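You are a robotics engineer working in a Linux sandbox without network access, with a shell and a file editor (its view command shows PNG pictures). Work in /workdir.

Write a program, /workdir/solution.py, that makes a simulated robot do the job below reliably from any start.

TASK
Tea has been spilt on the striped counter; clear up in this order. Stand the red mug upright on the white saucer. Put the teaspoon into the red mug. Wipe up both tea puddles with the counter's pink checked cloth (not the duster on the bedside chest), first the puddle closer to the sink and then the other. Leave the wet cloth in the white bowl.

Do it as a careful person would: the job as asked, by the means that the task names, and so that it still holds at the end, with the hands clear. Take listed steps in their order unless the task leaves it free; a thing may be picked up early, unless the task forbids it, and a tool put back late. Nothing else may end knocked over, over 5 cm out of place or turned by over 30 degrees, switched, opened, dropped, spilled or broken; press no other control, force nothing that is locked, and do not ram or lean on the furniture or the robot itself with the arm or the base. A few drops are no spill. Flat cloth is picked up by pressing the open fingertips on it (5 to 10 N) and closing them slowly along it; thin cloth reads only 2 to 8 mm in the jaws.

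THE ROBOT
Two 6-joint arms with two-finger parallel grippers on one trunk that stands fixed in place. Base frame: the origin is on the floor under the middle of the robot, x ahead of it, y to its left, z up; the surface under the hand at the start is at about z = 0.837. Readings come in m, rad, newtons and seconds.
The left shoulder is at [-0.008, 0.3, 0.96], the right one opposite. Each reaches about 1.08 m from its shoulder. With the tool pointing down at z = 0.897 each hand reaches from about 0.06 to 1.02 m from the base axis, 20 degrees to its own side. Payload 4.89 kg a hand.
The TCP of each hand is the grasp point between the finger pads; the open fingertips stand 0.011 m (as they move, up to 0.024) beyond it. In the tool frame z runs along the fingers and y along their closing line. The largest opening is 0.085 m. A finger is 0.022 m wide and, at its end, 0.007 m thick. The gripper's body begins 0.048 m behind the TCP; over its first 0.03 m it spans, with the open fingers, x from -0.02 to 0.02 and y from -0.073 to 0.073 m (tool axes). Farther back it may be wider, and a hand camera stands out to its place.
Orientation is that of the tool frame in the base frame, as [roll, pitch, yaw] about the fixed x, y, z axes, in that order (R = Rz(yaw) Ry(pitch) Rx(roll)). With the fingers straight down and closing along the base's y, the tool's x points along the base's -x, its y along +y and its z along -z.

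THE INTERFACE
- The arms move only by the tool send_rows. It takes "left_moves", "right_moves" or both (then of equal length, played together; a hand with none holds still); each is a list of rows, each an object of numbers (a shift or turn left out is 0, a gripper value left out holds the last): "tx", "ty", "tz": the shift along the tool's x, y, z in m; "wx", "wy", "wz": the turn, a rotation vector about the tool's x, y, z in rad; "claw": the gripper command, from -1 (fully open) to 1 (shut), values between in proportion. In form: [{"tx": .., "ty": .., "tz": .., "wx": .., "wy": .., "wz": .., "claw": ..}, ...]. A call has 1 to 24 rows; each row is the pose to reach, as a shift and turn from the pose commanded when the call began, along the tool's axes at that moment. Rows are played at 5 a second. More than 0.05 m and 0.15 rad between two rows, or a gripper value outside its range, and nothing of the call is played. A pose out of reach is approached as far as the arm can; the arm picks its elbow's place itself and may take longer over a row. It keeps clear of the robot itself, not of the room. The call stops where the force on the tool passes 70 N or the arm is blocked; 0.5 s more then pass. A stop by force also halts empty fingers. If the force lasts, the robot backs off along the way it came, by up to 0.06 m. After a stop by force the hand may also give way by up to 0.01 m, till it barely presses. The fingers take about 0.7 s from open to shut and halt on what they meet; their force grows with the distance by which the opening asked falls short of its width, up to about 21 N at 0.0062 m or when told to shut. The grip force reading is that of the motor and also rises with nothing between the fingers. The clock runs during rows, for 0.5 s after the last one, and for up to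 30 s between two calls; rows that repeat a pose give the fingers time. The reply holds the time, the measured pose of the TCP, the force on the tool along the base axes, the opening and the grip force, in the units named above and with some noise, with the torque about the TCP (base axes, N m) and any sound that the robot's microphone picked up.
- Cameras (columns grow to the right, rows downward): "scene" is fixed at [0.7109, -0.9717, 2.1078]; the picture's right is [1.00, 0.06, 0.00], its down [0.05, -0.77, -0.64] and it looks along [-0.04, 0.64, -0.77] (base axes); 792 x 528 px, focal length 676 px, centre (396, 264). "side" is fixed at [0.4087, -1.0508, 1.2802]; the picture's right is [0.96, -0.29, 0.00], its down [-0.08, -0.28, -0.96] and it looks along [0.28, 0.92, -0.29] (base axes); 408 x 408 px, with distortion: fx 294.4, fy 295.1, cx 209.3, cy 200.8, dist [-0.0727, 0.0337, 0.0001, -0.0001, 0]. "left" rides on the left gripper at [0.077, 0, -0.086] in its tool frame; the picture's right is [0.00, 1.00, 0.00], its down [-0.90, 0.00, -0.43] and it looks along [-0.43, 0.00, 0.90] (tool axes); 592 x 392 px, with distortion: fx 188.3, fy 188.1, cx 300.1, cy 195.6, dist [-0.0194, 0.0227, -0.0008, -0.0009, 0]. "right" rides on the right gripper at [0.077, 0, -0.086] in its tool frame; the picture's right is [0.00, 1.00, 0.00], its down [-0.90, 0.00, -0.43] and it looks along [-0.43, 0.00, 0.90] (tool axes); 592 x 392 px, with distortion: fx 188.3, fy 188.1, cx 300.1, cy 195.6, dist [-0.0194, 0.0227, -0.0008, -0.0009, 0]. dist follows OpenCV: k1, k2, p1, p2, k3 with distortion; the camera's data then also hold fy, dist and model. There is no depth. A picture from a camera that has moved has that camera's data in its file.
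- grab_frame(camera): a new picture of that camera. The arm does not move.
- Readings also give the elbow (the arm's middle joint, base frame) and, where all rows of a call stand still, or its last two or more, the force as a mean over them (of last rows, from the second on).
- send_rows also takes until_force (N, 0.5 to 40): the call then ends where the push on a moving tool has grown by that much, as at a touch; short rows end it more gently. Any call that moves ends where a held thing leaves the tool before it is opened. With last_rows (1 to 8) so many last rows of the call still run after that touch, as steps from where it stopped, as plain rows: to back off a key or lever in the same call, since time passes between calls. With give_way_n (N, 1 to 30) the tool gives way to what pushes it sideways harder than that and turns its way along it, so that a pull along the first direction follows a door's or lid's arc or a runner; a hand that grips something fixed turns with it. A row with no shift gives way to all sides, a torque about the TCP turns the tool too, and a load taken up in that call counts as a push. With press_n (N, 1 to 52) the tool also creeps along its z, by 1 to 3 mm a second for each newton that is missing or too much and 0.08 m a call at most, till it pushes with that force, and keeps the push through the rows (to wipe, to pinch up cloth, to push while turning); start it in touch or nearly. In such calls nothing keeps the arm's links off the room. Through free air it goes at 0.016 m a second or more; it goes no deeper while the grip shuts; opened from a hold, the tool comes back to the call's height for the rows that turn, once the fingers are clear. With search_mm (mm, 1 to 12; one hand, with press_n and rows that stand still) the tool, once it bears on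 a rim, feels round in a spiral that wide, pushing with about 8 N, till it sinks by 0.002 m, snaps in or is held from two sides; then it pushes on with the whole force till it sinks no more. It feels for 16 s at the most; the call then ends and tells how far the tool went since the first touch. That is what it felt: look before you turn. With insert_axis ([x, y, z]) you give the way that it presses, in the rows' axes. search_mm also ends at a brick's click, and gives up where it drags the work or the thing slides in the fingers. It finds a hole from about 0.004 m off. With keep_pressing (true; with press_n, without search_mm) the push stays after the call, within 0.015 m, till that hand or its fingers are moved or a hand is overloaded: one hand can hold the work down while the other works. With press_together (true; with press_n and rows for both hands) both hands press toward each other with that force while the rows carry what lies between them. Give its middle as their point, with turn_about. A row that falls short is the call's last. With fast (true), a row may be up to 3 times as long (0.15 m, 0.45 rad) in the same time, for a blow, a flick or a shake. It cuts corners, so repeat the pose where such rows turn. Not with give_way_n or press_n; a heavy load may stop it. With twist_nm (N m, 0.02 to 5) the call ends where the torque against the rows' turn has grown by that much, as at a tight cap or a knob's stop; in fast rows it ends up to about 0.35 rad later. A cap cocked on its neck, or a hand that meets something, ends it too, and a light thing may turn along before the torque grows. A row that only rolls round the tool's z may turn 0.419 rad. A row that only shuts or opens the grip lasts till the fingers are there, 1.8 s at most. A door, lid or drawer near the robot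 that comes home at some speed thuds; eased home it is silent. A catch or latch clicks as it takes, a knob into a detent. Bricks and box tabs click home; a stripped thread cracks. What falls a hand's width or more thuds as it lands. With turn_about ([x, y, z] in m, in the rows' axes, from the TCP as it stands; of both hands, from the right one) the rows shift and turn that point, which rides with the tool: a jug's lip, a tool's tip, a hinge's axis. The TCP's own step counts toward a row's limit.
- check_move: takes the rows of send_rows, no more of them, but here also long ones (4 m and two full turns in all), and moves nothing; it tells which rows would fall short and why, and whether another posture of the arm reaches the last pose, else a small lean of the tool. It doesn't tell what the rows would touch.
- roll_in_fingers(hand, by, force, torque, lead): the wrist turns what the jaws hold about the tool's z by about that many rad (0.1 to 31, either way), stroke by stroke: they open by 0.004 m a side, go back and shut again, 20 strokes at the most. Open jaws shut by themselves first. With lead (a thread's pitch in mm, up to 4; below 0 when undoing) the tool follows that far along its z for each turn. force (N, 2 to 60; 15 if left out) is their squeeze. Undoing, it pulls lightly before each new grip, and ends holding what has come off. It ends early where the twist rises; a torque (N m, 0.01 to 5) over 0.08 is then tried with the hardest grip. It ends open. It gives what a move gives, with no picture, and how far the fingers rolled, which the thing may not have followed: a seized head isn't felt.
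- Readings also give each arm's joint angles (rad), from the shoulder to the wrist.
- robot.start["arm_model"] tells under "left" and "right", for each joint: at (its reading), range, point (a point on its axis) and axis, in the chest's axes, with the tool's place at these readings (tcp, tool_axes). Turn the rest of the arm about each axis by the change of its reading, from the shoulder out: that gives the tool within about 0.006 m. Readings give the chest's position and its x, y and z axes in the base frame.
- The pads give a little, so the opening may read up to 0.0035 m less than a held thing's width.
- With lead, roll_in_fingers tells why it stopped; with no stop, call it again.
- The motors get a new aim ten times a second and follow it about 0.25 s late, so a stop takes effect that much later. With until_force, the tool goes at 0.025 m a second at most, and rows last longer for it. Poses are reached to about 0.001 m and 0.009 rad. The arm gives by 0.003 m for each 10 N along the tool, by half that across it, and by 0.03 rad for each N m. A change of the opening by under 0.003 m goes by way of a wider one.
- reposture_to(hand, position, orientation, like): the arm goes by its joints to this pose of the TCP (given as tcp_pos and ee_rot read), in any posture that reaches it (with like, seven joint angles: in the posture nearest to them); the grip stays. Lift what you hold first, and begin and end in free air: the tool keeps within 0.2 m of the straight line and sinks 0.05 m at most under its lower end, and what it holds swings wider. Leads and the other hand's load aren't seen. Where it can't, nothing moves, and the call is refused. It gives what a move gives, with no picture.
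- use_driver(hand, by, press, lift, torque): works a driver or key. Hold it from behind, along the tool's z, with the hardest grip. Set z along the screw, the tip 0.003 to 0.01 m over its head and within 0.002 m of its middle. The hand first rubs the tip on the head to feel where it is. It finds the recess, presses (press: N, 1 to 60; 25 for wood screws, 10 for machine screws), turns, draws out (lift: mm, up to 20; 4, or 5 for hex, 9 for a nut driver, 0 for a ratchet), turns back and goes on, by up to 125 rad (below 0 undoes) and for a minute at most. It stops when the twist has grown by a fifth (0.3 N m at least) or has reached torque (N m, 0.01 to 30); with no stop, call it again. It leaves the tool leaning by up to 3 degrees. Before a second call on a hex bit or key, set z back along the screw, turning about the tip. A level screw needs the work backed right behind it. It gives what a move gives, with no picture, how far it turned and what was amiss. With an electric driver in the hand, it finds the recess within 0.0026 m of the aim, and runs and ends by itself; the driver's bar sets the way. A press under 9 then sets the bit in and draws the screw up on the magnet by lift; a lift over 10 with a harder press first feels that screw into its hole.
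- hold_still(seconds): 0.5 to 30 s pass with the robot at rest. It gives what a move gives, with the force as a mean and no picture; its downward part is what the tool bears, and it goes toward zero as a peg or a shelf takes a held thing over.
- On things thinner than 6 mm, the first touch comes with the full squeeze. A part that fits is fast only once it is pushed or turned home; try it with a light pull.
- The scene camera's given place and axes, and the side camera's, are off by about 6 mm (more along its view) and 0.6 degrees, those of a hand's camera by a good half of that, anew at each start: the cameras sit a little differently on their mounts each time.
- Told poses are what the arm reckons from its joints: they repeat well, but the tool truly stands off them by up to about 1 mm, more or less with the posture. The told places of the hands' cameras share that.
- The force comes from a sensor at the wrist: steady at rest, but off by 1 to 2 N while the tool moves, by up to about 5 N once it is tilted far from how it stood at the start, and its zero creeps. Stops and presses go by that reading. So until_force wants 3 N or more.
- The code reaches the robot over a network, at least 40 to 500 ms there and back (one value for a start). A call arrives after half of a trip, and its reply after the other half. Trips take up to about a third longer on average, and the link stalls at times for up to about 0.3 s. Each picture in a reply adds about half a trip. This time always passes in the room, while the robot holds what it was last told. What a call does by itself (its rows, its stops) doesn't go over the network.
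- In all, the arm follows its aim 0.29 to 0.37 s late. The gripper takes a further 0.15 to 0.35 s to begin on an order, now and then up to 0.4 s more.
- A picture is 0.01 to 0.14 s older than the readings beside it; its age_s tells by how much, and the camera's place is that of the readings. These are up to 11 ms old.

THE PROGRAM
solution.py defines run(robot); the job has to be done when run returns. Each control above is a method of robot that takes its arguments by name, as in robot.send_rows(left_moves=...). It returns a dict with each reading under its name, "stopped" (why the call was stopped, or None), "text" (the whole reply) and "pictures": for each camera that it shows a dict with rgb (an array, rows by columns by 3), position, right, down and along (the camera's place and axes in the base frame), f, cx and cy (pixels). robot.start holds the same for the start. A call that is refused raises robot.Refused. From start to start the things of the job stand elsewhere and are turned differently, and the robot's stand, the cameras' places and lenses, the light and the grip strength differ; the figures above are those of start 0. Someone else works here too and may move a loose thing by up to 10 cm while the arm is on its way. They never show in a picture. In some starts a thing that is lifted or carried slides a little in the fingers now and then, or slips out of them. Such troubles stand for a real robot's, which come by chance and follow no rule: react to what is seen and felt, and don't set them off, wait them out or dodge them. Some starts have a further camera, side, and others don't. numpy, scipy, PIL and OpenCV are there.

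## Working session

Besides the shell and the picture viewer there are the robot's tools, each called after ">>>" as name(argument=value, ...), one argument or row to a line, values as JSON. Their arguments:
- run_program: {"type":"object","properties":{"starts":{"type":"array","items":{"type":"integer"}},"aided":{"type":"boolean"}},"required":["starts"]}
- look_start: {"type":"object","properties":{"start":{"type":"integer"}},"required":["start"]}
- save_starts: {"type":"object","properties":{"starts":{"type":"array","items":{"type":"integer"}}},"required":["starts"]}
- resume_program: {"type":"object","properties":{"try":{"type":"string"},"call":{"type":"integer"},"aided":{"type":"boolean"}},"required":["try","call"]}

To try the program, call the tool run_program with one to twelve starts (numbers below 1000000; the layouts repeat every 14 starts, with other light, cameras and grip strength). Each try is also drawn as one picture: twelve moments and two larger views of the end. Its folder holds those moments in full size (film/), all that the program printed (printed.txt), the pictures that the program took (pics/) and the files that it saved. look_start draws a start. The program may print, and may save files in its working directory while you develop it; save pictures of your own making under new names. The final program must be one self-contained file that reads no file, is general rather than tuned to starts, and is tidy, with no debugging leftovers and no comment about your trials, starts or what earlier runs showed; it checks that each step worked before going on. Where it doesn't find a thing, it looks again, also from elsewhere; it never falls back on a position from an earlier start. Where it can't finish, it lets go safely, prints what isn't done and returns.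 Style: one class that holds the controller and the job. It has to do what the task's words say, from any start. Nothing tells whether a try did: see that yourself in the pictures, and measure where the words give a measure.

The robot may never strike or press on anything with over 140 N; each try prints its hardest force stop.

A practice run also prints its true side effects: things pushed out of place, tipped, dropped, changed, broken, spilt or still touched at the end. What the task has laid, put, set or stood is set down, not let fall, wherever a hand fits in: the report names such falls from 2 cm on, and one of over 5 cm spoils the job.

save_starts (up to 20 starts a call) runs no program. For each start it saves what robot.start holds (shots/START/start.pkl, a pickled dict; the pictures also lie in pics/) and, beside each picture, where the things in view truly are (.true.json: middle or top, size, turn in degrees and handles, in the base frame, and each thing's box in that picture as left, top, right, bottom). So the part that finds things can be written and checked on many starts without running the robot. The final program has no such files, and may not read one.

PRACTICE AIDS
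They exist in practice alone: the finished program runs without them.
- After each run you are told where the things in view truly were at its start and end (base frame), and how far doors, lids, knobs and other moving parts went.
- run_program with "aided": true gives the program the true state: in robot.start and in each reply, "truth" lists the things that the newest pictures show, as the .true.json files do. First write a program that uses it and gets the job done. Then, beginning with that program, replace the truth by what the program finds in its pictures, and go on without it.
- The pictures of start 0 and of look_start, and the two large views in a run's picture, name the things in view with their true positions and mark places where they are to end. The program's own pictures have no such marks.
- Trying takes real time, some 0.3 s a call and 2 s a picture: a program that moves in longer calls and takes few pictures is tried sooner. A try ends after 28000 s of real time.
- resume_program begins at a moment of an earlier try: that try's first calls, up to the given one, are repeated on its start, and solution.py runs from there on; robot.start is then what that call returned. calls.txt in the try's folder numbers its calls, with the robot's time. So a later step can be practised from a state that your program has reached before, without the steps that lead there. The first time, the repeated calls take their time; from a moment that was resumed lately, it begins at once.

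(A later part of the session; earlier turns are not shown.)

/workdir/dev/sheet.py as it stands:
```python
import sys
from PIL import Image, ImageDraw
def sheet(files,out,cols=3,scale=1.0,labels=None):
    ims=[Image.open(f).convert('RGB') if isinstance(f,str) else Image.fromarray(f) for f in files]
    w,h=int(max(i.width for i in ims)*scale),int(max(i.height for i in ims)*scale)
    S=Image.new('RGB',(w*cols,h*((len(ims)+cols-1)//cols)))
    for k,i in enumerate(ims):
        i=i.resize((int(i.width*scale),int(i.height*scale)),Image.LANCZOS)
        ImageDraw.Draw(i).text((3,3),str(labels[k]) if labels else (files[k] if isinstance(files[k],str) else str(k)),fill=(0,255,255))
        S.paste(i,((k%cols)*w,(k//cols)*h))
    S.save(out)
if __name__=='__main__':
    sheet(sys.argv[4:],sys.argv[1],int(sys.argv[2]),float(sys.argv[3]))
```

View /workdir/dev/a.png

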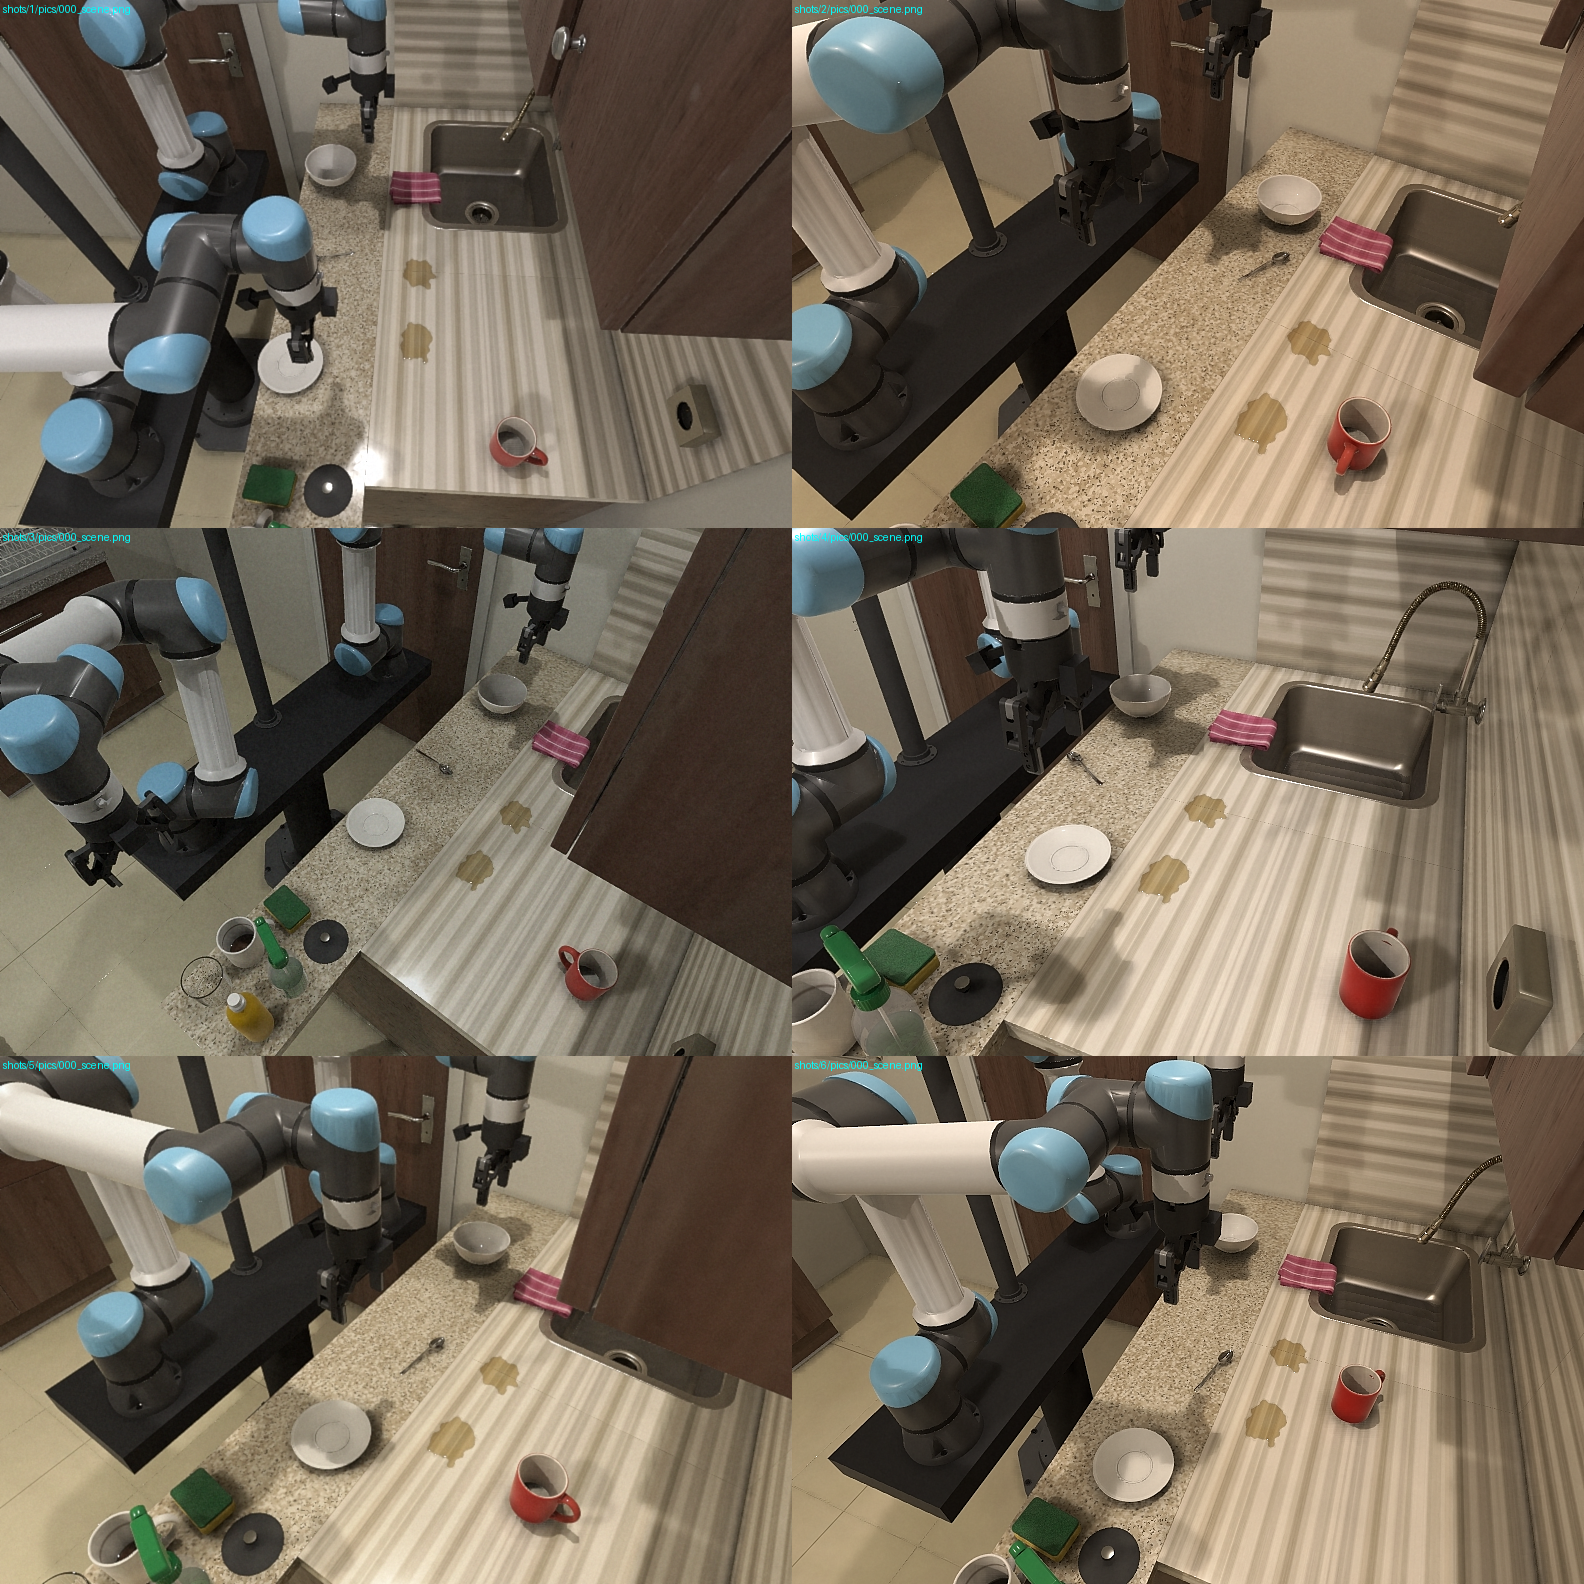

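View /workdir/dev/b.png

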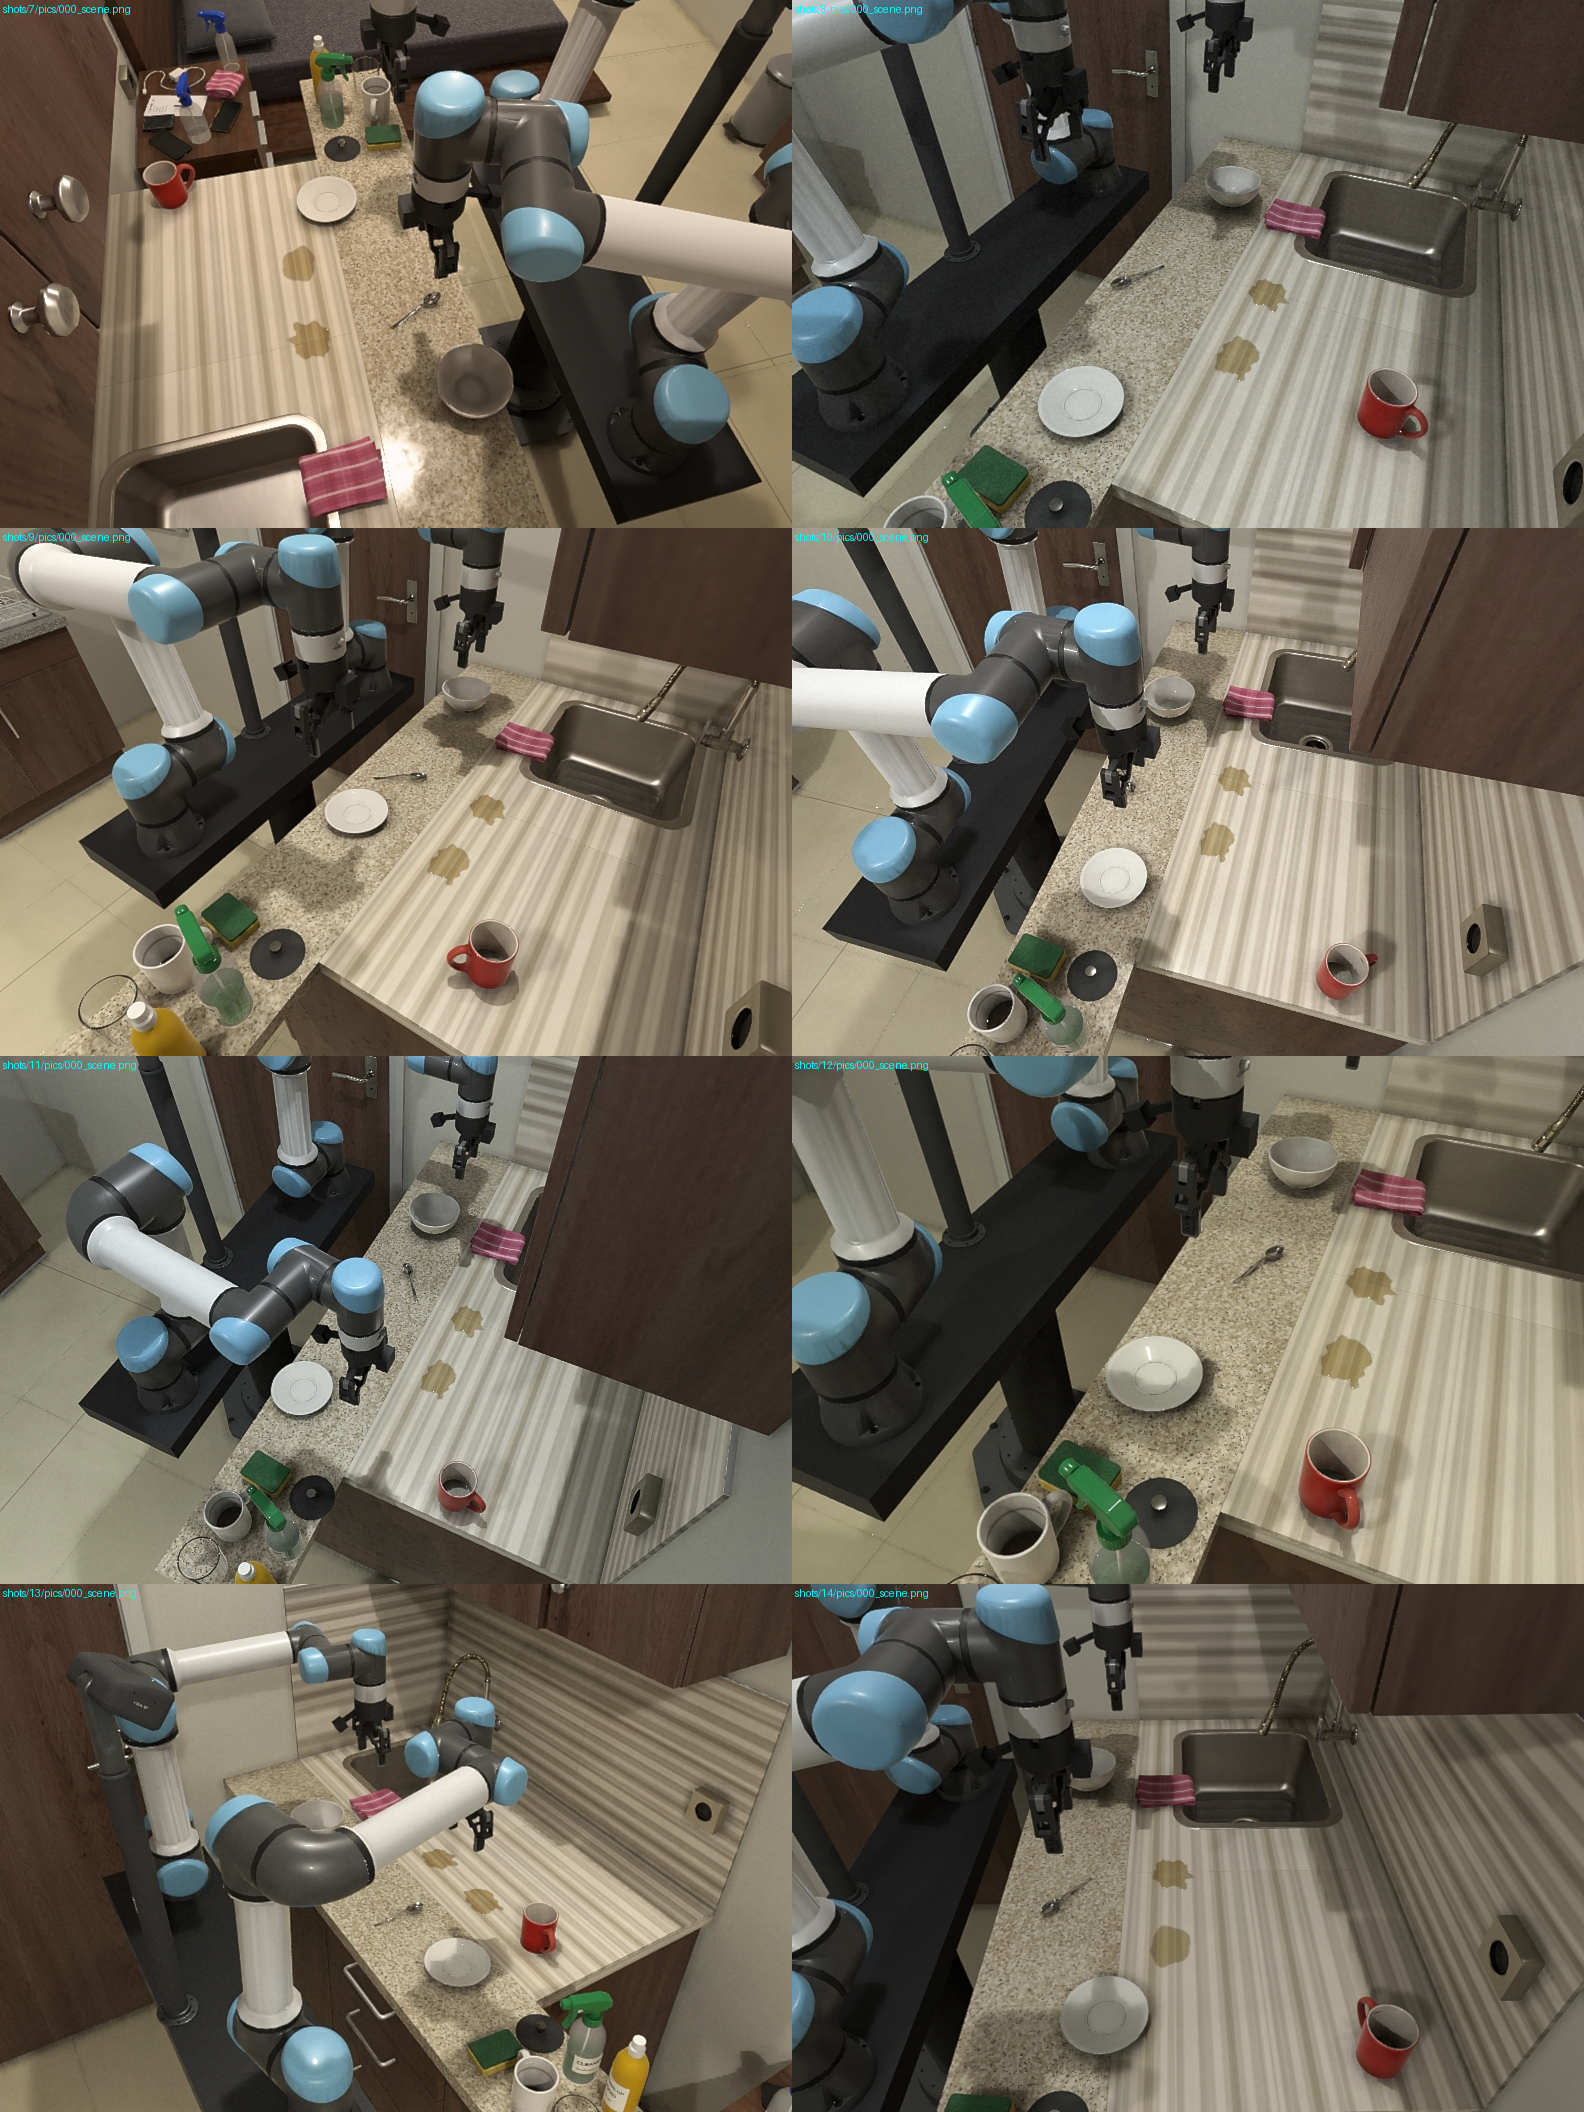

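```bash
cd /workdir; cat > dev/truth.py <<'E'
import json,glob,pickle
def truth(s):
    T={}
    for f in glob.glob(f'/workdir/shots/{s}/pics/*.true.json'):
        for t in json.load(open(f))['things']:
            T[(t['name'],tuple(t.get('centre',t.get('top',[]))))]=t
    return list(T.values())
def start(s): return pickle.load(open(f'/workdir/shots/{s}/start.pkl','rb'))
if __name__=='__main__':
  for s in range(20):
    d=start(s)
    print('==',s,d['left_tcp_pos'],d['right_tcp_pos'],d['left_ee_rot'],d['right_ee_rot'],d['chest position'],d['pictures']['scene']['position'],d['pictures']['scene']['f'],d['pictures']['right']['f'],list(d['pictures']))
    for t in sorted(truth(s),key=lambda t:t['name']):
        if s<14 and t['name'] not in('cleaner spray trigger','nozzle cap','cleaner spray head') or t['name'] in ('mug','saucer'): print('   ',t['name'],t.get('centre'),t.get('size'),t.get('yaw'),t.get('tilt'),t.get('foot_top_z'),t.get('top_z',''),t.get('lies_open',''))
E
python3 dev/truth.py
```

```text
== 0 [0.3788, 0.0837, 1.222] [0.5728, -0.4071, 1.1829] [-3.142, 0.0, 3.142] [3.141, 0.0, 3.142] [-0.0002, 0.0001, 0.9599] [ 0.7109 -0.9717  2.1078] 675.8 188.3 ['scene', 'right', 'left', 'side']
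    cereal bowl [0.41, 0.36, 0.871] [0.15, 0.148, 0.068] 35.0 0 [0.837, 0.905]  
    checked cloth [0.612, 0.313, 0.847] None None None None 0.861 0.19
    cleaner spray bottle [0.46, -0.622, 0.921] [0.068, 0.066, 0.168] -20.0 0 [0.837, 1.005]  
    mug [0.958, -0.401, 0.884] [0.116, 0.078, 0.095] 109.0 0 [0.837, 0.932]  
    mug [0.338, -0.615, 0.884] [0.116, 0.078, 0.095] 70.0 0 [0.837, 0.932]  
    saucer [0.513, -0.337, 0.847] [0.15, 0.148, 0.02] 176.0 0 [0.837, 0.857]  
    sink plug [0.455, -0.512, 0.851] [0.1, 0.1, 0.028] -90.0 0 [0.837, 0.865]  
    sponge [0.34, -0.512, 0.853] None None None None 0.869 
    teaspoon [0.408, -0.045, 0.844] [0.14, 0.029, 0.014] -129.0 0 [0.837, 0.851]  
    washing-up liquid [0.465, -0.722, 0.935] [0.06, 0.06, 0.196] -110.0 0 [0.837, 1.033]  
== 1 [0.5511, 0.2315, 1.1866] [0.489, -0.2745, 1.1717] [-3.142, 0.0, -3.141] [3.142, 0.0, -3.141] [-0.0001, 0.0, 0.9601] [ 0.6453 -0.6311  1.9   ] 480.1 188.3 ['scene', 'right', 'left', 'side']
    cereal bowl [0.409, 0.402, 0.871] [0.15, 0.148, 0.068] 105.0 0 [0.837, 0.905]  
    checked cloth [0.662, 0.363, 0.847] None None None None 0.861 0.19
    cleaner spray bottle [0.51, -0.575, 0.921] [0.068, 0.066, 0.168] -20.0 0 [0.837, 1.005]  
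    mug [0.888, -0.375, 0.884] [0.116, 0.078, 0.095] -30.0 0 [0.837, 0.932]  
    mug [0.388, -0.567, 0.884] [0.116, 0.078, 0.095] 70.0 0 [0.837, 0.932]  
    saucer [0.386, -0.202, 0.847] [0.15, 0.148, 0.02] -175.0 0 [0.837, 0.857]  
    sink plug [0.505, -0.465, 0.851] [0.1, 0.1, 0.028] -90.0 0 [0.837, 0.865]  
    sponge [0.39, -0.465, 0.853] None None None None 0.869 
    teaspoon [0.436, 0.106, 0.844] [0.14, 0.029, 0.014] -162.0 0 [0.837, 0.851]  
== 2 [0.4193, 0.2218, 1.2504] [0.452, -0.143, 1.2386] [-3.141, 0.0, 3.142] [-3.141, 0.0, -3.141] [-0.0, 0.0, 0.9602] [ 0.8031 -0.5167  1.6678] 527.0 188.3 ['scene', 'right', 'left', 'side']
    cereal bowl [0.481, 0.43, 0.871] [0.15, 0.148, 0.068] -165.0 0 [0.837, 0.905]  
    checked cloth [0.662, 0.413, 0.847] None None None None 0.861 0.19
    mug [0.818, -0.064, 0.884] [0.116, 0.078, 0.095] -91.0 0 [0.837, 0.932]  
    saucer [0.442, -0.17, 0.847] [0.15, 0.148, 0.02] -176.0 0 [0.837, 0.857]  
    teaspoon [0.515, 0.246, 0.844] [0.14, 0.029, 0.014] 65.0 0 [0.837, 0.851]  
== 3 [0.581, 0.3324, 1.1673] [0.3803, -0.5919, 1.2479] [-3.142, 0.0, -3.142] [-3.141, 0.0, -3.142] [0.0001, -0.0001, 0.96] [ 0.9158 -0.6633  1.913 ] 495.9 188.3 ['scene', 'right', 'left', 'side']
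    cereal bowl [0.482, 0.453, 0.871] [0.15, 0.148, 0.068] -131.0 0 [0.837, 0.905]  
    checked cloth [0.712, 0.413, 0.847] None None None None 0.861 0.19
    cleaner spray bottle [0.56, -0.543, 0.921] [0.068, 0.066, 0.168] -20.0 0 [0.837, 1.005]  
    mug [1.028, -0.17, 0.884] [0.116, 0.078, 0.095] 171.0 0 [0.837, 0.932]  
    mug [0.438, -0.536, 0.884] [0.116, 0.078, 0.095] 70.0 0 [0.837, 0.932]  
    saucer [0.453, -0.128, 0.847] [0.15, 0.148, 0.02] 138.0 0 [0.837, 0.857]  
    sponge [0.44, -0.433, 0.853] None None None None 0.869 
    teaspoon [0.45, 0.139, 0.844] [0.14, 0.029, 0.014] -9.0 0 [0.837, 0.851]  
    tumbler [0.44, -0.65, 0.883] [0.08, 0.078, 0.092] -90.0 0 [0.837, 0.929]  
    washing-up liquid [0.565, -0.643, 0.935] [0.06, 0.06, 0.196] -110.0 0 [0.837, 1.033]  
== 4 [0.4548, 0.1343, 1.2334] [0.545, -0.3148, 1.1694] [3.14, 0.0, -3.14] [3.142, 0.0, -3.141] [-0.0, -0.0001, 0.96] [ 0.9203 -0.815   1.5605] 579.6 188.3 ['scene', 'right', 'left', 'side']
    cereal bowl [0.346, 0.319, 0.871] [0.15, 0.148, 0.068] -154.0 0 [0.837, 0.905]  
    checked cloth [0.612, 0.313, 0.847] None None None None 0.861 0.19
    cleaner spray bottle [0.46, -0.599, 0.921] [0.068, 0.066, 0.168] -20.0 0 [0.837, 1.005]  
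    mug [0.982, -0.269, 0.884] [0.116, 0.078, 0.095] 77.0 0 [0.837, 0.932]  
    saucer [0.452, -0.204, 0.847] [0.15, 0.148, 0.02] -10.0 0 [0.837, 0.857]  
    sink plug [0.455, -0.489, 0.851] [0.1, 0.1, 0.028] -90.0 0 [0.837, 0.865]  
    sponge [0.34, -0.489, 0.853] None None None None 0.869 
    teaspoon [0.339, 0.049, 0.844] [0.14, 0.029, 0.014] 149.0 0 [0.837, 0.851]  
== 5 [0.5292, 0.1849, 1.1475] [0.5101, -0.2322, 1.1496] [-3.14, 0.002, -3.142] [-3.142, 0.0, 3.14] [0.0001, 0.0, 0.96] [ 0.8772 -0.6601  1.6577] 491.6 188.3 ['scene', 'right', 'left', 'side']
    cereal bowl [0.449, 0.356, 0.871] [0.15, 0.148, 0.068] 17.0 0 [0.837, 0.905]  
    checked cloth [0.662, 0.313, 0.847] None None None None 0.861 0.19
    mug [0.865, -0.213, 0.884] [0.116, 0.078, 0.095] -11.0 0 [0.837, 0.932]  
    saucer [0.484, -0.306, 0.847] [0.15, 0.148, 0.02] 136.0 0 [0.837, 0.857]  
    sink plug [0.505, -0.529, 0.851] [0.1, 0.1, 0.028] -90.0 0 [0.837, 0.865]  
    sponge [0.39, -0.529, 0.853] None None None None 0.869 
    teaspoon [0.516, -0.035, 0.844] [0.14, 0.029, 0.014] 80.0 0 [0.837, 0.851]  
== 6 [0.4437, 0.1674, 1.2356] [0.5144, -0.2222, 1.1921] [3.142, 0.0, 3.141] [-3.142, 0.0, -3.141] [0.0001, -0.0, 0.9602] [ 0.7375 -0.7494  1.6466] 479.7 188.3 ['scene', 'right', 'left', 'side']
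    cereal bowl [0.423, 0.374, 0.871] [0.15, 0.148, 0.068] -43.0 0 [0.837, 0.905]  
    checked cloth [0.662, 0.313, 0.847] None None None None 0.861 0.19
    mug [0.838, -0.072, 0.884] [0.116, 0.078, 0.095] 52.0 0 [0.837, 0.932]  
    saucer [0.472, -0.368, 0.847] [0.15, 0.148, 0.02] -164.0 0 [0.837, 0.857]  
    teaspoon [0.533, -0.094, 0.844] [0.14, 0.029, 0.014] 74.0 0 [0.837, 0.851]  
== 7 [0.451, 0.1474, 1.2112] [0.4288, -0.2022, 1.2513] [3.142, 0.0, 3.141] [-3.141, 0.0, 3.141] [0.0001, 0.0001, 0.9599] [0.6264 0.5961 1.8907] 536.8 188.3 ['scene', 'right', 'left', 'side']
    cereal bowl [0.38, 0.259, 0.871] [0.15, 0.148, 0.068] 98.0 0 [0.837, 0.905]  
    checked cloth [0.662, 0.363, 0.847] None None None None 0.861 0.19
    mug [0.939, -0.411, 0.884] [0.116, 0.078, 0.095] -155.0 0 [0.837, 0.932]  
    saucer [0.577, -0.296, 0.847] [0.15, 0.148, 0.02] -142.0 0 [0.837, 0.857]  
    teaspoon [0.441, 0.057, 0.844] [0.14, 0.029, 0.014] -156.0 0 [0.837, 0.851]  
== 8 [0.4901, 0.2718, 1.2356] [0.368, -0.1239, 1.2504] [3.14, -0.005, 3.138] [3.14, 0.002, -3.141] [-0.0001, -0.0, 0.96] [ 0.8495 -0.7382  1.6298] 532.8 188.3 ['scene', 'right', 'left', 'side']
    cereal bowl [0.476, 0.44, 0.871] [0.15, 0.148, 0.068] 62.0 0 [0.837, 0.905]  
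    checked cloth [0.662, 0.413, 0.847] None None None None 0.861 0.19
    mug [0.963, -0.126, 0.884] [0.116, 0.078, 0.095] -30.0 0 [0.837, 0.932]  
    saucer [0.459, -0.297, 0.847] [0.15, 0.148, 0.02] -150.0 0 [0.837, 0.857]  
    teaspoon [0.389, 0.054, 0.844] [0.14, 0.029, 0.014] -123.0 0 [0.837, 0.851]  
== 9 [0.5437, 0.1358, 1.1518] [0.4804, -0.2889, 1.1623] [3.142, 0.0, -3.141] [-3.141, -0.002, 3.141] [0.0001, 0.0001, 0.9602] [ 0.9119 -0.772   1.6097] 458.9 188.3 ['scene', 'right', 'left', 'side']
    cereal bowl [0.429, 0.409, 0.871] [0.15, 0.148, 0.068] 2.0 0 [0.837, 0.905]  
    checked cloth [0.662, 0.313, 0.847] None None None None 0.861 0.19
    cleaner spray bottle [0.51, -0.64, 0.921] [0.068, 0.066, 0.168] -20.0 0 [0.837, 1.005]  
    mug [0.824, -0.37, 0.884] [0.116, 0.078, 0.095] -139.0 0 [0.837, 0.932]  
    saucer [0.421, -0.166, 0.847] [0.15, 0.148, 0.02] -137.0 0 [0.837, 0.857]  
    sink plug [0.505, -0.53, 0.851] [0.1, 0.1, 0.028] -90.0 0 [0.837, 0.865]  
    sponge [0.39, -0.53, 0.853] None None None None 0.869 
    teaspoon [0.437, 0.004, 0.844] [0.14, 0.029, 0.014] 32.0 0 [0.837, 0.851]  
== 10 [0.5594, 0.2035, 1.1599] [0.5436, -0.2847, 1.2033] [-3.14, 0.0, -3.142] [-3.142, 0.0, -3.141] [-0.0, 0.0, 0.9599] [ 0.776  -0.7505  1.8099] 479.8 188.3 ['scene', 'right', 'left', 'side']
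    cereal bowl [0.434, 0.286, 0.871] [0.15, 0.148, 0.068] 145.0 0 [0.837, 0.905]  
    checked cloth [0.662, 0.363, 0.847] None None None None 0.861 0.19
    cleaner spray bottle [0.51, -0.612, 0.921] [0.068, 0.066, 0.168] -20.0 0 [0.837, 1.005]  
    mug [0.987, -0.377, 0.884] [0.116, 0.078, 0.095] 34.0 0 [0.837, 0.932]  
    saucer [0.474, -0.293, 0.847] [0.15, 0.148, 0.02] -24.0 0 [0.837, 0.857]  
    sink plug [0.505, -0.502, 0.851] [0.1, 0.1, 0.028] -90.0 0 [0.837, 0.865]  
    sponge [0.39, -0.502, 0.853] None None None None 0.869 
    teaspoon [0.39, 0.007, 0.844] [0.14, 0.029, 0.014] -51.0 0 [0.837, 0.851]  
== 11 [0.564, 0.2566, 1.1833] [0.6054, -0.3751, 1.1593] [-3.14, 0.0, 3.142] [-3.14, 0.0, 3.142] [0.0, -0.0, 0.9601] [ 0.8799 -0.8554  2.1005] 586.3 188.3 ['scene', 'right', 'left', 'side']
    cereal bowl [0.456, 0.361, 0.871] [0.15, 0.148, 0.068] -134.0 0 [0.837, 0.905]  
    checked cloth [0.662, 0.363, 0.847] None None None None 0.861 0.19
    cleaner spray bottle [0.543, -0.635, 0.921] [0.068, 0.066, 0.168] -20.0 0 [0.837, 1.005]  
    mug [0.835, -0.396, 0.884] [0.116, 0.078, 0.095] -18.0 0 [0.837, 0.932]  
    mug [0.421, -0.628, 0.884] [0.116, 0.078, 0.095] 70.0 0 [0.837, 0.932]  
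    saucer [0.386, -0.303, 0.847] [0.15, 0.148, 0.02] 4.0 0 [0.837, 0.857]  
    sink plug [0.538, -0.525, 0.851] [0.1, 0.1, 0.028] -90.0 0 [0.837, 0.865]  
    sponge [0.423, -0.525, 0.853] None None None None 0.869 
    teaspoon [0.487, 0.124, 0.844] [0.14, 0.029, 0.014] 127.0 0 [0.837, 0.851]  
    washing-up liquid [0.548, -0.735, 0.935] [0.06, 0.06, 0.196] -110.0 0 [0.837, 1.033]  
== 12 [0.6001, 0.3314, 1.1572] [0.5225, -0.2026, 1.1585] [3.142, 0.002, 3.14] [3.142, 0.0, -3.141] [-0.0001, -0.0, 0.96] [ 0.7358 -0.7845  1.5818] 619.0 188.3 ['scene', 'right', 'left', 'side']
    cereal bowl [0.52, 0.403, 0.871] [0.15, 0.148, 0.068] -46.0 0 [0.837, 0.905]  
    checked cloth [0.712, 0.413, 0.847] None None None None 0.861 0.19
    cleaner spray bottle [0.56, -0.544, 0.921] [0.068, 0.066, 0.168] -20.0 0 [0.837, 1.005]  
    mug [0.759, -0.341, 0.884] [0.116, 0.078, 0.095] -58.0 0 [0.837, 0.932]  
    saucer [0.457, -0.233, 0.847] [0.15, 0.148, 0.02] 167.0 0 [0.837, 0.857]  
    sink plug [0.555, -0.434, 0.851] [0.1, 0.1, 0.028] -90.0 0 [0.837, 0.865]  
    sponge [0.44, -0.434, 0.853] None None None None 0.869 
    tap nozzle [0.991, 0.518, 1.048] None None None None  
    teaspoon [0.523, 0.09, 0.844] [0.14, 0.029, 0.014] 67.0 0 [0.837, 0.851]  
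== 13 [0.5213, 0.2058, 1.1637] [0.5338, -0.1715, 1.1512] [-3.141, 0.0, 3.14] [-3.141, 0.0, 3.141] [-0.0, -0.0001, 0.9599] [-0.2239 -1.1384  2.0419] 725.3 188.3 ['scene', 'right', 'left', 'side']
    cereal bowl [0.447, 0.384, 0.871] [0.15, 0.148, 0.068] 65.0 0 [0.837, 0.905]  
    checked cloth [0.662, 0.413, 0.847] None None None None 0.861 0.19
    mug [0.689, -0.283, 0.884] [0.116, 0.078, 0.095] -105.0 0 [0.837, 0.932]  
    saucer [0.489, -0.235, 0.847] [0.15, 0.148, 0.02] 155.0 0 [0.837, 0.857]  
    sink plug [0.529, -0.475, 0.851] [0.1, 0.1, 0.028] -90.0 0 [0.837, 0.865]  
    sponge [0.414, -0.475, 0.853] None None None None 0.869 
    teaspoon [0.464, -0.022, 0.844] [0.14, 0.029, 0.014] 0.0 0 [0.837, 0.851]  
== 14 [0.5267, 0.1922, 1.1767] [0.4848, -0.2814, 1.2273] [-3.141, 0.0, -3.142] [-3.141, 0.0, 3.141] [-0.0, 0.0001, 0.9601] [ 0.6376 -0.8705  1.7066] 567.7 188.3 ['scene', 'right', 'left', 'side']
    mug [0.958, -0.401, 0.884] [0.116, 0.078, 0.095] 109.0 0 [0.837, 0.932]  
    saucer [0.513, -0.337, 0.847] [0.15, 0.148, 0.02] 176.0 0 [0.837, 0.857]  
== 15 [0.5135, 0.2253, 1.1908] [0.5191, -0.2121, 1.2018] [3.141, 0.0, -3.142] [-3.141, 0.0, -3.141] [0.0001, -0.0001, 0.9599] [ 0.8629 -0.8099  1.6527] 510.8 188.3 ['scene', 'right', 'left', 'side']
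    mug [0.888, -0.375, 0.884] [0.116, 0.078, 0.095] -30.0 0 [0.837, 0.932]  
    saucer [0.386, -0.202, 0.847] [0.15, 0.148, 0.02] -175.0 0 [0.837, 0.857]  
== 16 [0.5789, 0.3087, 1.1883] [0.4522, -0.1424, 1.2336] [-3.141, 0.0, 3.141] [3.141, 0.0, 3.141] [0.0001, -0.0001, 0.9602] [ 0.7868 -0.4235  1.76  ] 498.7 188.3 ['scene', 'right', 'left', 'side']
    mug [0.818, -0.064, 0.884] [0.116, 0.078, 0.095] -91.0 0 [0.837, 0.932]  
    saucer [0.442, -0.17, 0.847] [0.15, 0.148, 0.02] -176.0 0 [0.837, 0.857]  
== 17 [0.4894, 0.2738, 1.2431] [0.4126, -0.5794, 1.1646] [-3.141, 0.0, -3.141] [-3.142, 0.0, -3.141] [0.0001, -0.0001, 0.96] [ 0.3707 -0.8488  2.1934] 725.3 188.3 ['scene', 'right', 'left', 'side']
    mug [1.028, -0.17, 0.884] [0.116, 0.078, 0.095] 171.0 0 [0.837, 0.932]  
    mug [0.438, -0.536, 0.884] [0.116, 0.078, 0.095] 70.0 0 [0.837, 0.932]  
    saucer [0.453, -0.128, 0.847] [0.15, 0.148, 0.02] 138.0 0 [0.837, 0.857]  
== 18 [0.3707, 0.1137, 1.2522] [0.512, -0.227, 1.1502] [3.141, 0.0, -3.141] [-3.141, 0.0, -3.14] [0.0001, -0.0, 0.9603] [ 0.1024 -0.4654  1.8577] 529.8 188.3 ['scene', 'right', 'left', 'side']
    mug [0.982, -0.269, 0.884] [0.116, 0.078, 0.095] 77.0 0 [0.837, 0.932]  
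    saucer [0.452, -0.204, 0.847] [0.15, 0.148, 0.02] -10.0 0 [0.837, 0.857]  
== 19 [0.5403, 0.1478, 1.1431] [0.5055, -0.241, 1.1653] [-3.14, 0.0, 3.14] [-3.141, -0.002, 3.141] [0.0001, 0.0001, 0.9601] [ 0.8584 -1.0283  1.7858] 725.3 188.3 ['scene', 'right', 'left', 'side']
    mug [0.865, -0.213, 0.884] [0.116, 0.078, 0.095] -11.0 0 [0.837, 0.932]  
    saucer [0.484, -0.306, 0.847] [0.15, 0.148, 0.02] 136.0 0 [0.837, 0.857]  
```

```bash
cd /workdir; python3 dev/sheet.py dev/a.png 3 1 shots/{1,2,3,7,8,12}/pics/000_right.png shots/{1,3,7}/pics/000_left.png; python3 dev/sheet.py dev/b.png 4 1 shots/{1,2,3,4,5,7,8,13}/pics/000_side.png
```

```text
(no output)
```

View /workdir/dev/a.png

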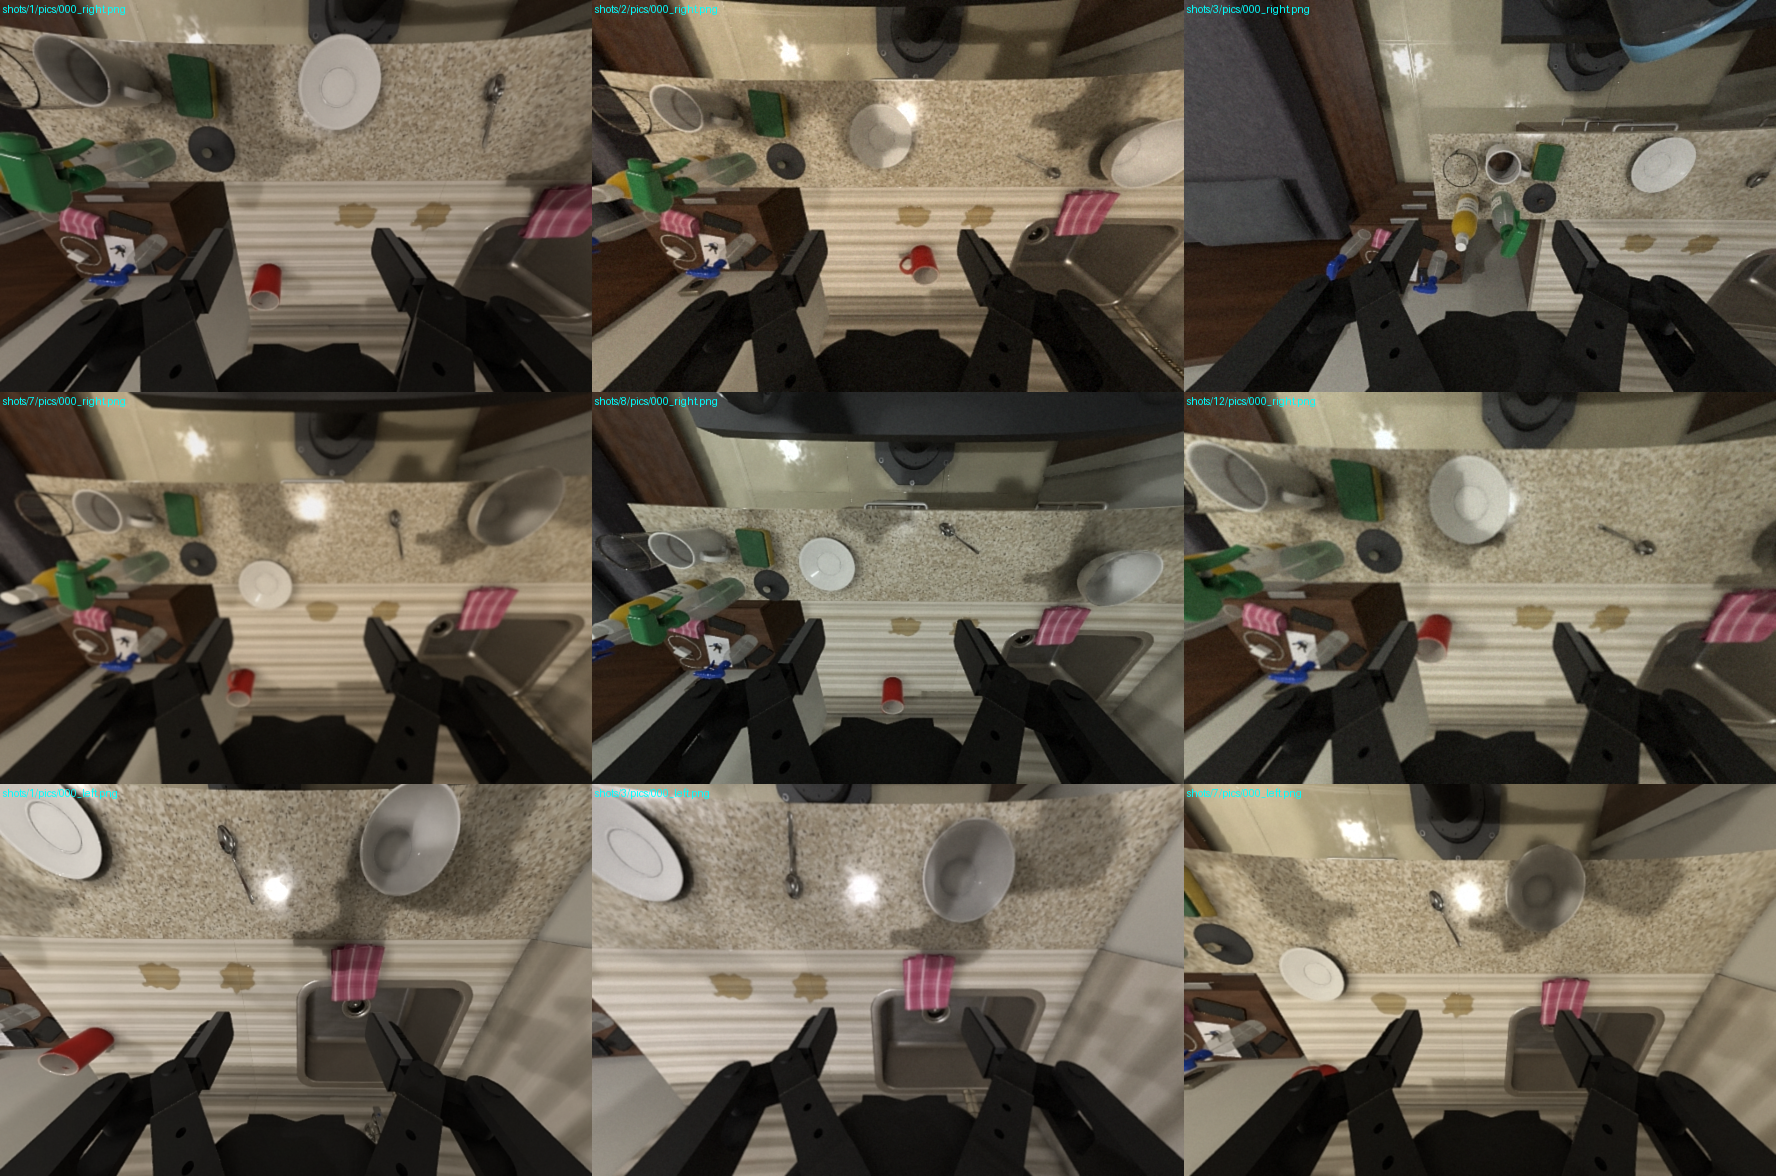

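View /workdir/dev/b.png

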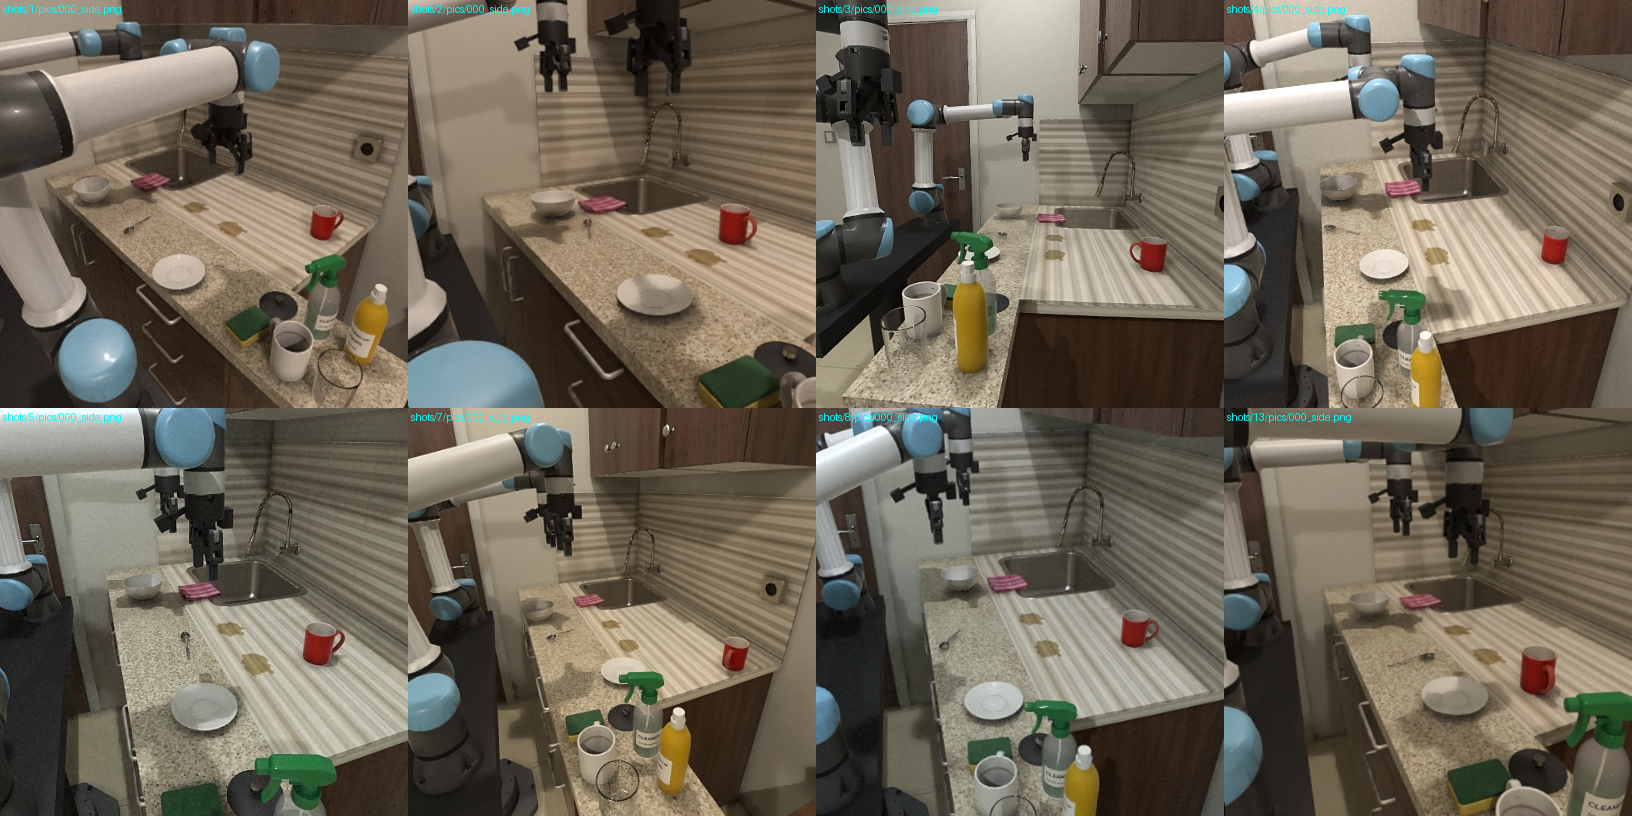

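```bash
cd /workdir; cat > dev/core0.py <<'E'
import numpy as np, cv2, pickle, time
from scipy.spatial.transform import Rotation as Rot
Z0=0.837
DOWN=np.diag([-1.,1.,-1.])
def rot(yaw,lean): return Rot.from_euler('ZY',[yaw,-lean]).as_matrix()@DOWN
def claw(w): return float(np.clip(1-2*w/0.085,-1,1))
def wrap(a): return (a+np.pi)%(2*np.pi)-np.pi
rad=np.radians
class C:
    def __init__(s,robot):
        s.robot=robot; s.st=robot.start; s.n=0
    def pos(s,h): return np.array(s.st[h+'_tcp_pos'])
    def R(s,h): return Rot.from_euler('xyz',s.st[h+'_ee_rot']).as_matrix()
    def pose(s,h):
        R=s.R(h); q=s.st[h+'_joint angles']
        g=(q[0]-q[6])*(1 if h=='right' else -1)
        yaw=g+wrap(np.arctan2(-R[0,1],R[1,1])-g)
        lean=np.arctan2(-R[2,0],-R[2,2])
        return np.r_[s.pos(h),yaw,lean]
    def send(s,h,poses,w=None,**kw):
        for i in range(0,len(poses),24):
            p0,R0=s.pos(h),s.R(h); rows=[]
            for k,P in enumerate(poses[i:i+24]):
                t=R0.T@(P[:3]-p0); r=Rot.from_matrix(R0.T@rot(*P[3:])).as_rotvec()
                row=dict(zip(('tx','ty','tz','wx','wy','wz'),map(float,np.r_[t,r])))
                if w is not None: row['claw']=claw(w if np.isscalar(w) else w[i+k])
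                rows.append(row)
            t0=time.time()
            s.st=s.robot.send_rows(**{h+'_moves':rows},**kw)
            s.log(h,kw,time.time()-t0)
            if s.st['stopped']: break
        return s.st['stopped']
    def log(s,h,kw='',dt=0):
        print('%.1f'%s.st['clock'],h,np.round(s.pose(h),4),'F',s.st[h+'_force'],'T',s.st[h+'_torque'],'open',s.st[h+'_opening'],s.st[h+'_grip_force'],kw,s.st['stopped'],list(s.st.get('pictures',{})),'%.1fs'%dt)
    def line(s,a,b,v=0.2,wv=0.6):
        n=int(max(1,np.ceil(np.linalg.norm(b[:3]-a[:3])/(v*.2)),np.ceil(np.linalg.norm(b[3:]-a[3:])/(wv*.2))))
        return [a+(b-a)*k/n for k in range(1,n+1)]
    def go(s,h,*ways,v=0.2,w=None,hold=0,**kw):
        a=s.pose(h); P=[]
        for b in ways:
            b=np.array(b,float); P+=s.line(a,b,v); a=b
        return s.send(h,P+[a]*hold,w,**kw)
    def look(s,cam,tag=''):
        s.st=s.robot.grab_frame(camera=cam)
        pickle.dump(s.st,open('v%02d_%s_%s.pkl'%(s.n,cam,tag),'wb')); s.n+=1
        return s.st['pictures'][cam]
    def true(s,name,st=None):
        L=[t for t in (st or s.st).get('truth',[]) if t['name']==name]
        return max(L,key=lambda t:t['centre'][1]) if L else None
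E
cat > dev/p1.py <<'E'
def run(robot):
    c=C(robot)
    print(type(robot.start.get('truth')), str(robot.start.get('truth'))[:300])
    c.go('left',[0.55,0.33,1.12,0,-0.2])
    print(c.st['text']); print(c.st.keys())
    c.look('left','survey')
    print(c.st['text']); print(c.st.keys())
    c.go('right',[0.55,-0.2,1.15,0,-0.2])
    c.look('right','survey')
    c.go('left',[0.62,0.313,0.95,0,0])
    c.look('left','cloth')
    c.go('right',[0.9,-0.4,1.05,0,0.3])
    c.look('right','mug')
    c.go('right',[0.56,-0.33,1.1,0,0],[0.56,-0.33,0.97,0,-0.2])
    c.look('right','saucer')
    c.go('right',[0.44,-0.0,0.95,0.9,-0.3])
    c.look('right','spoon')
    c.go('right',[0.41,-0.045,0.89,-0.68,0.5])
    c.look('right','spoon')
    print(robot.check_move(right_moves=[{'tx':-0.3},{'tx':-0.9}]))
E
cat dev/core0.py dev/p1.py > solution.py
```

```text
(no output)
```

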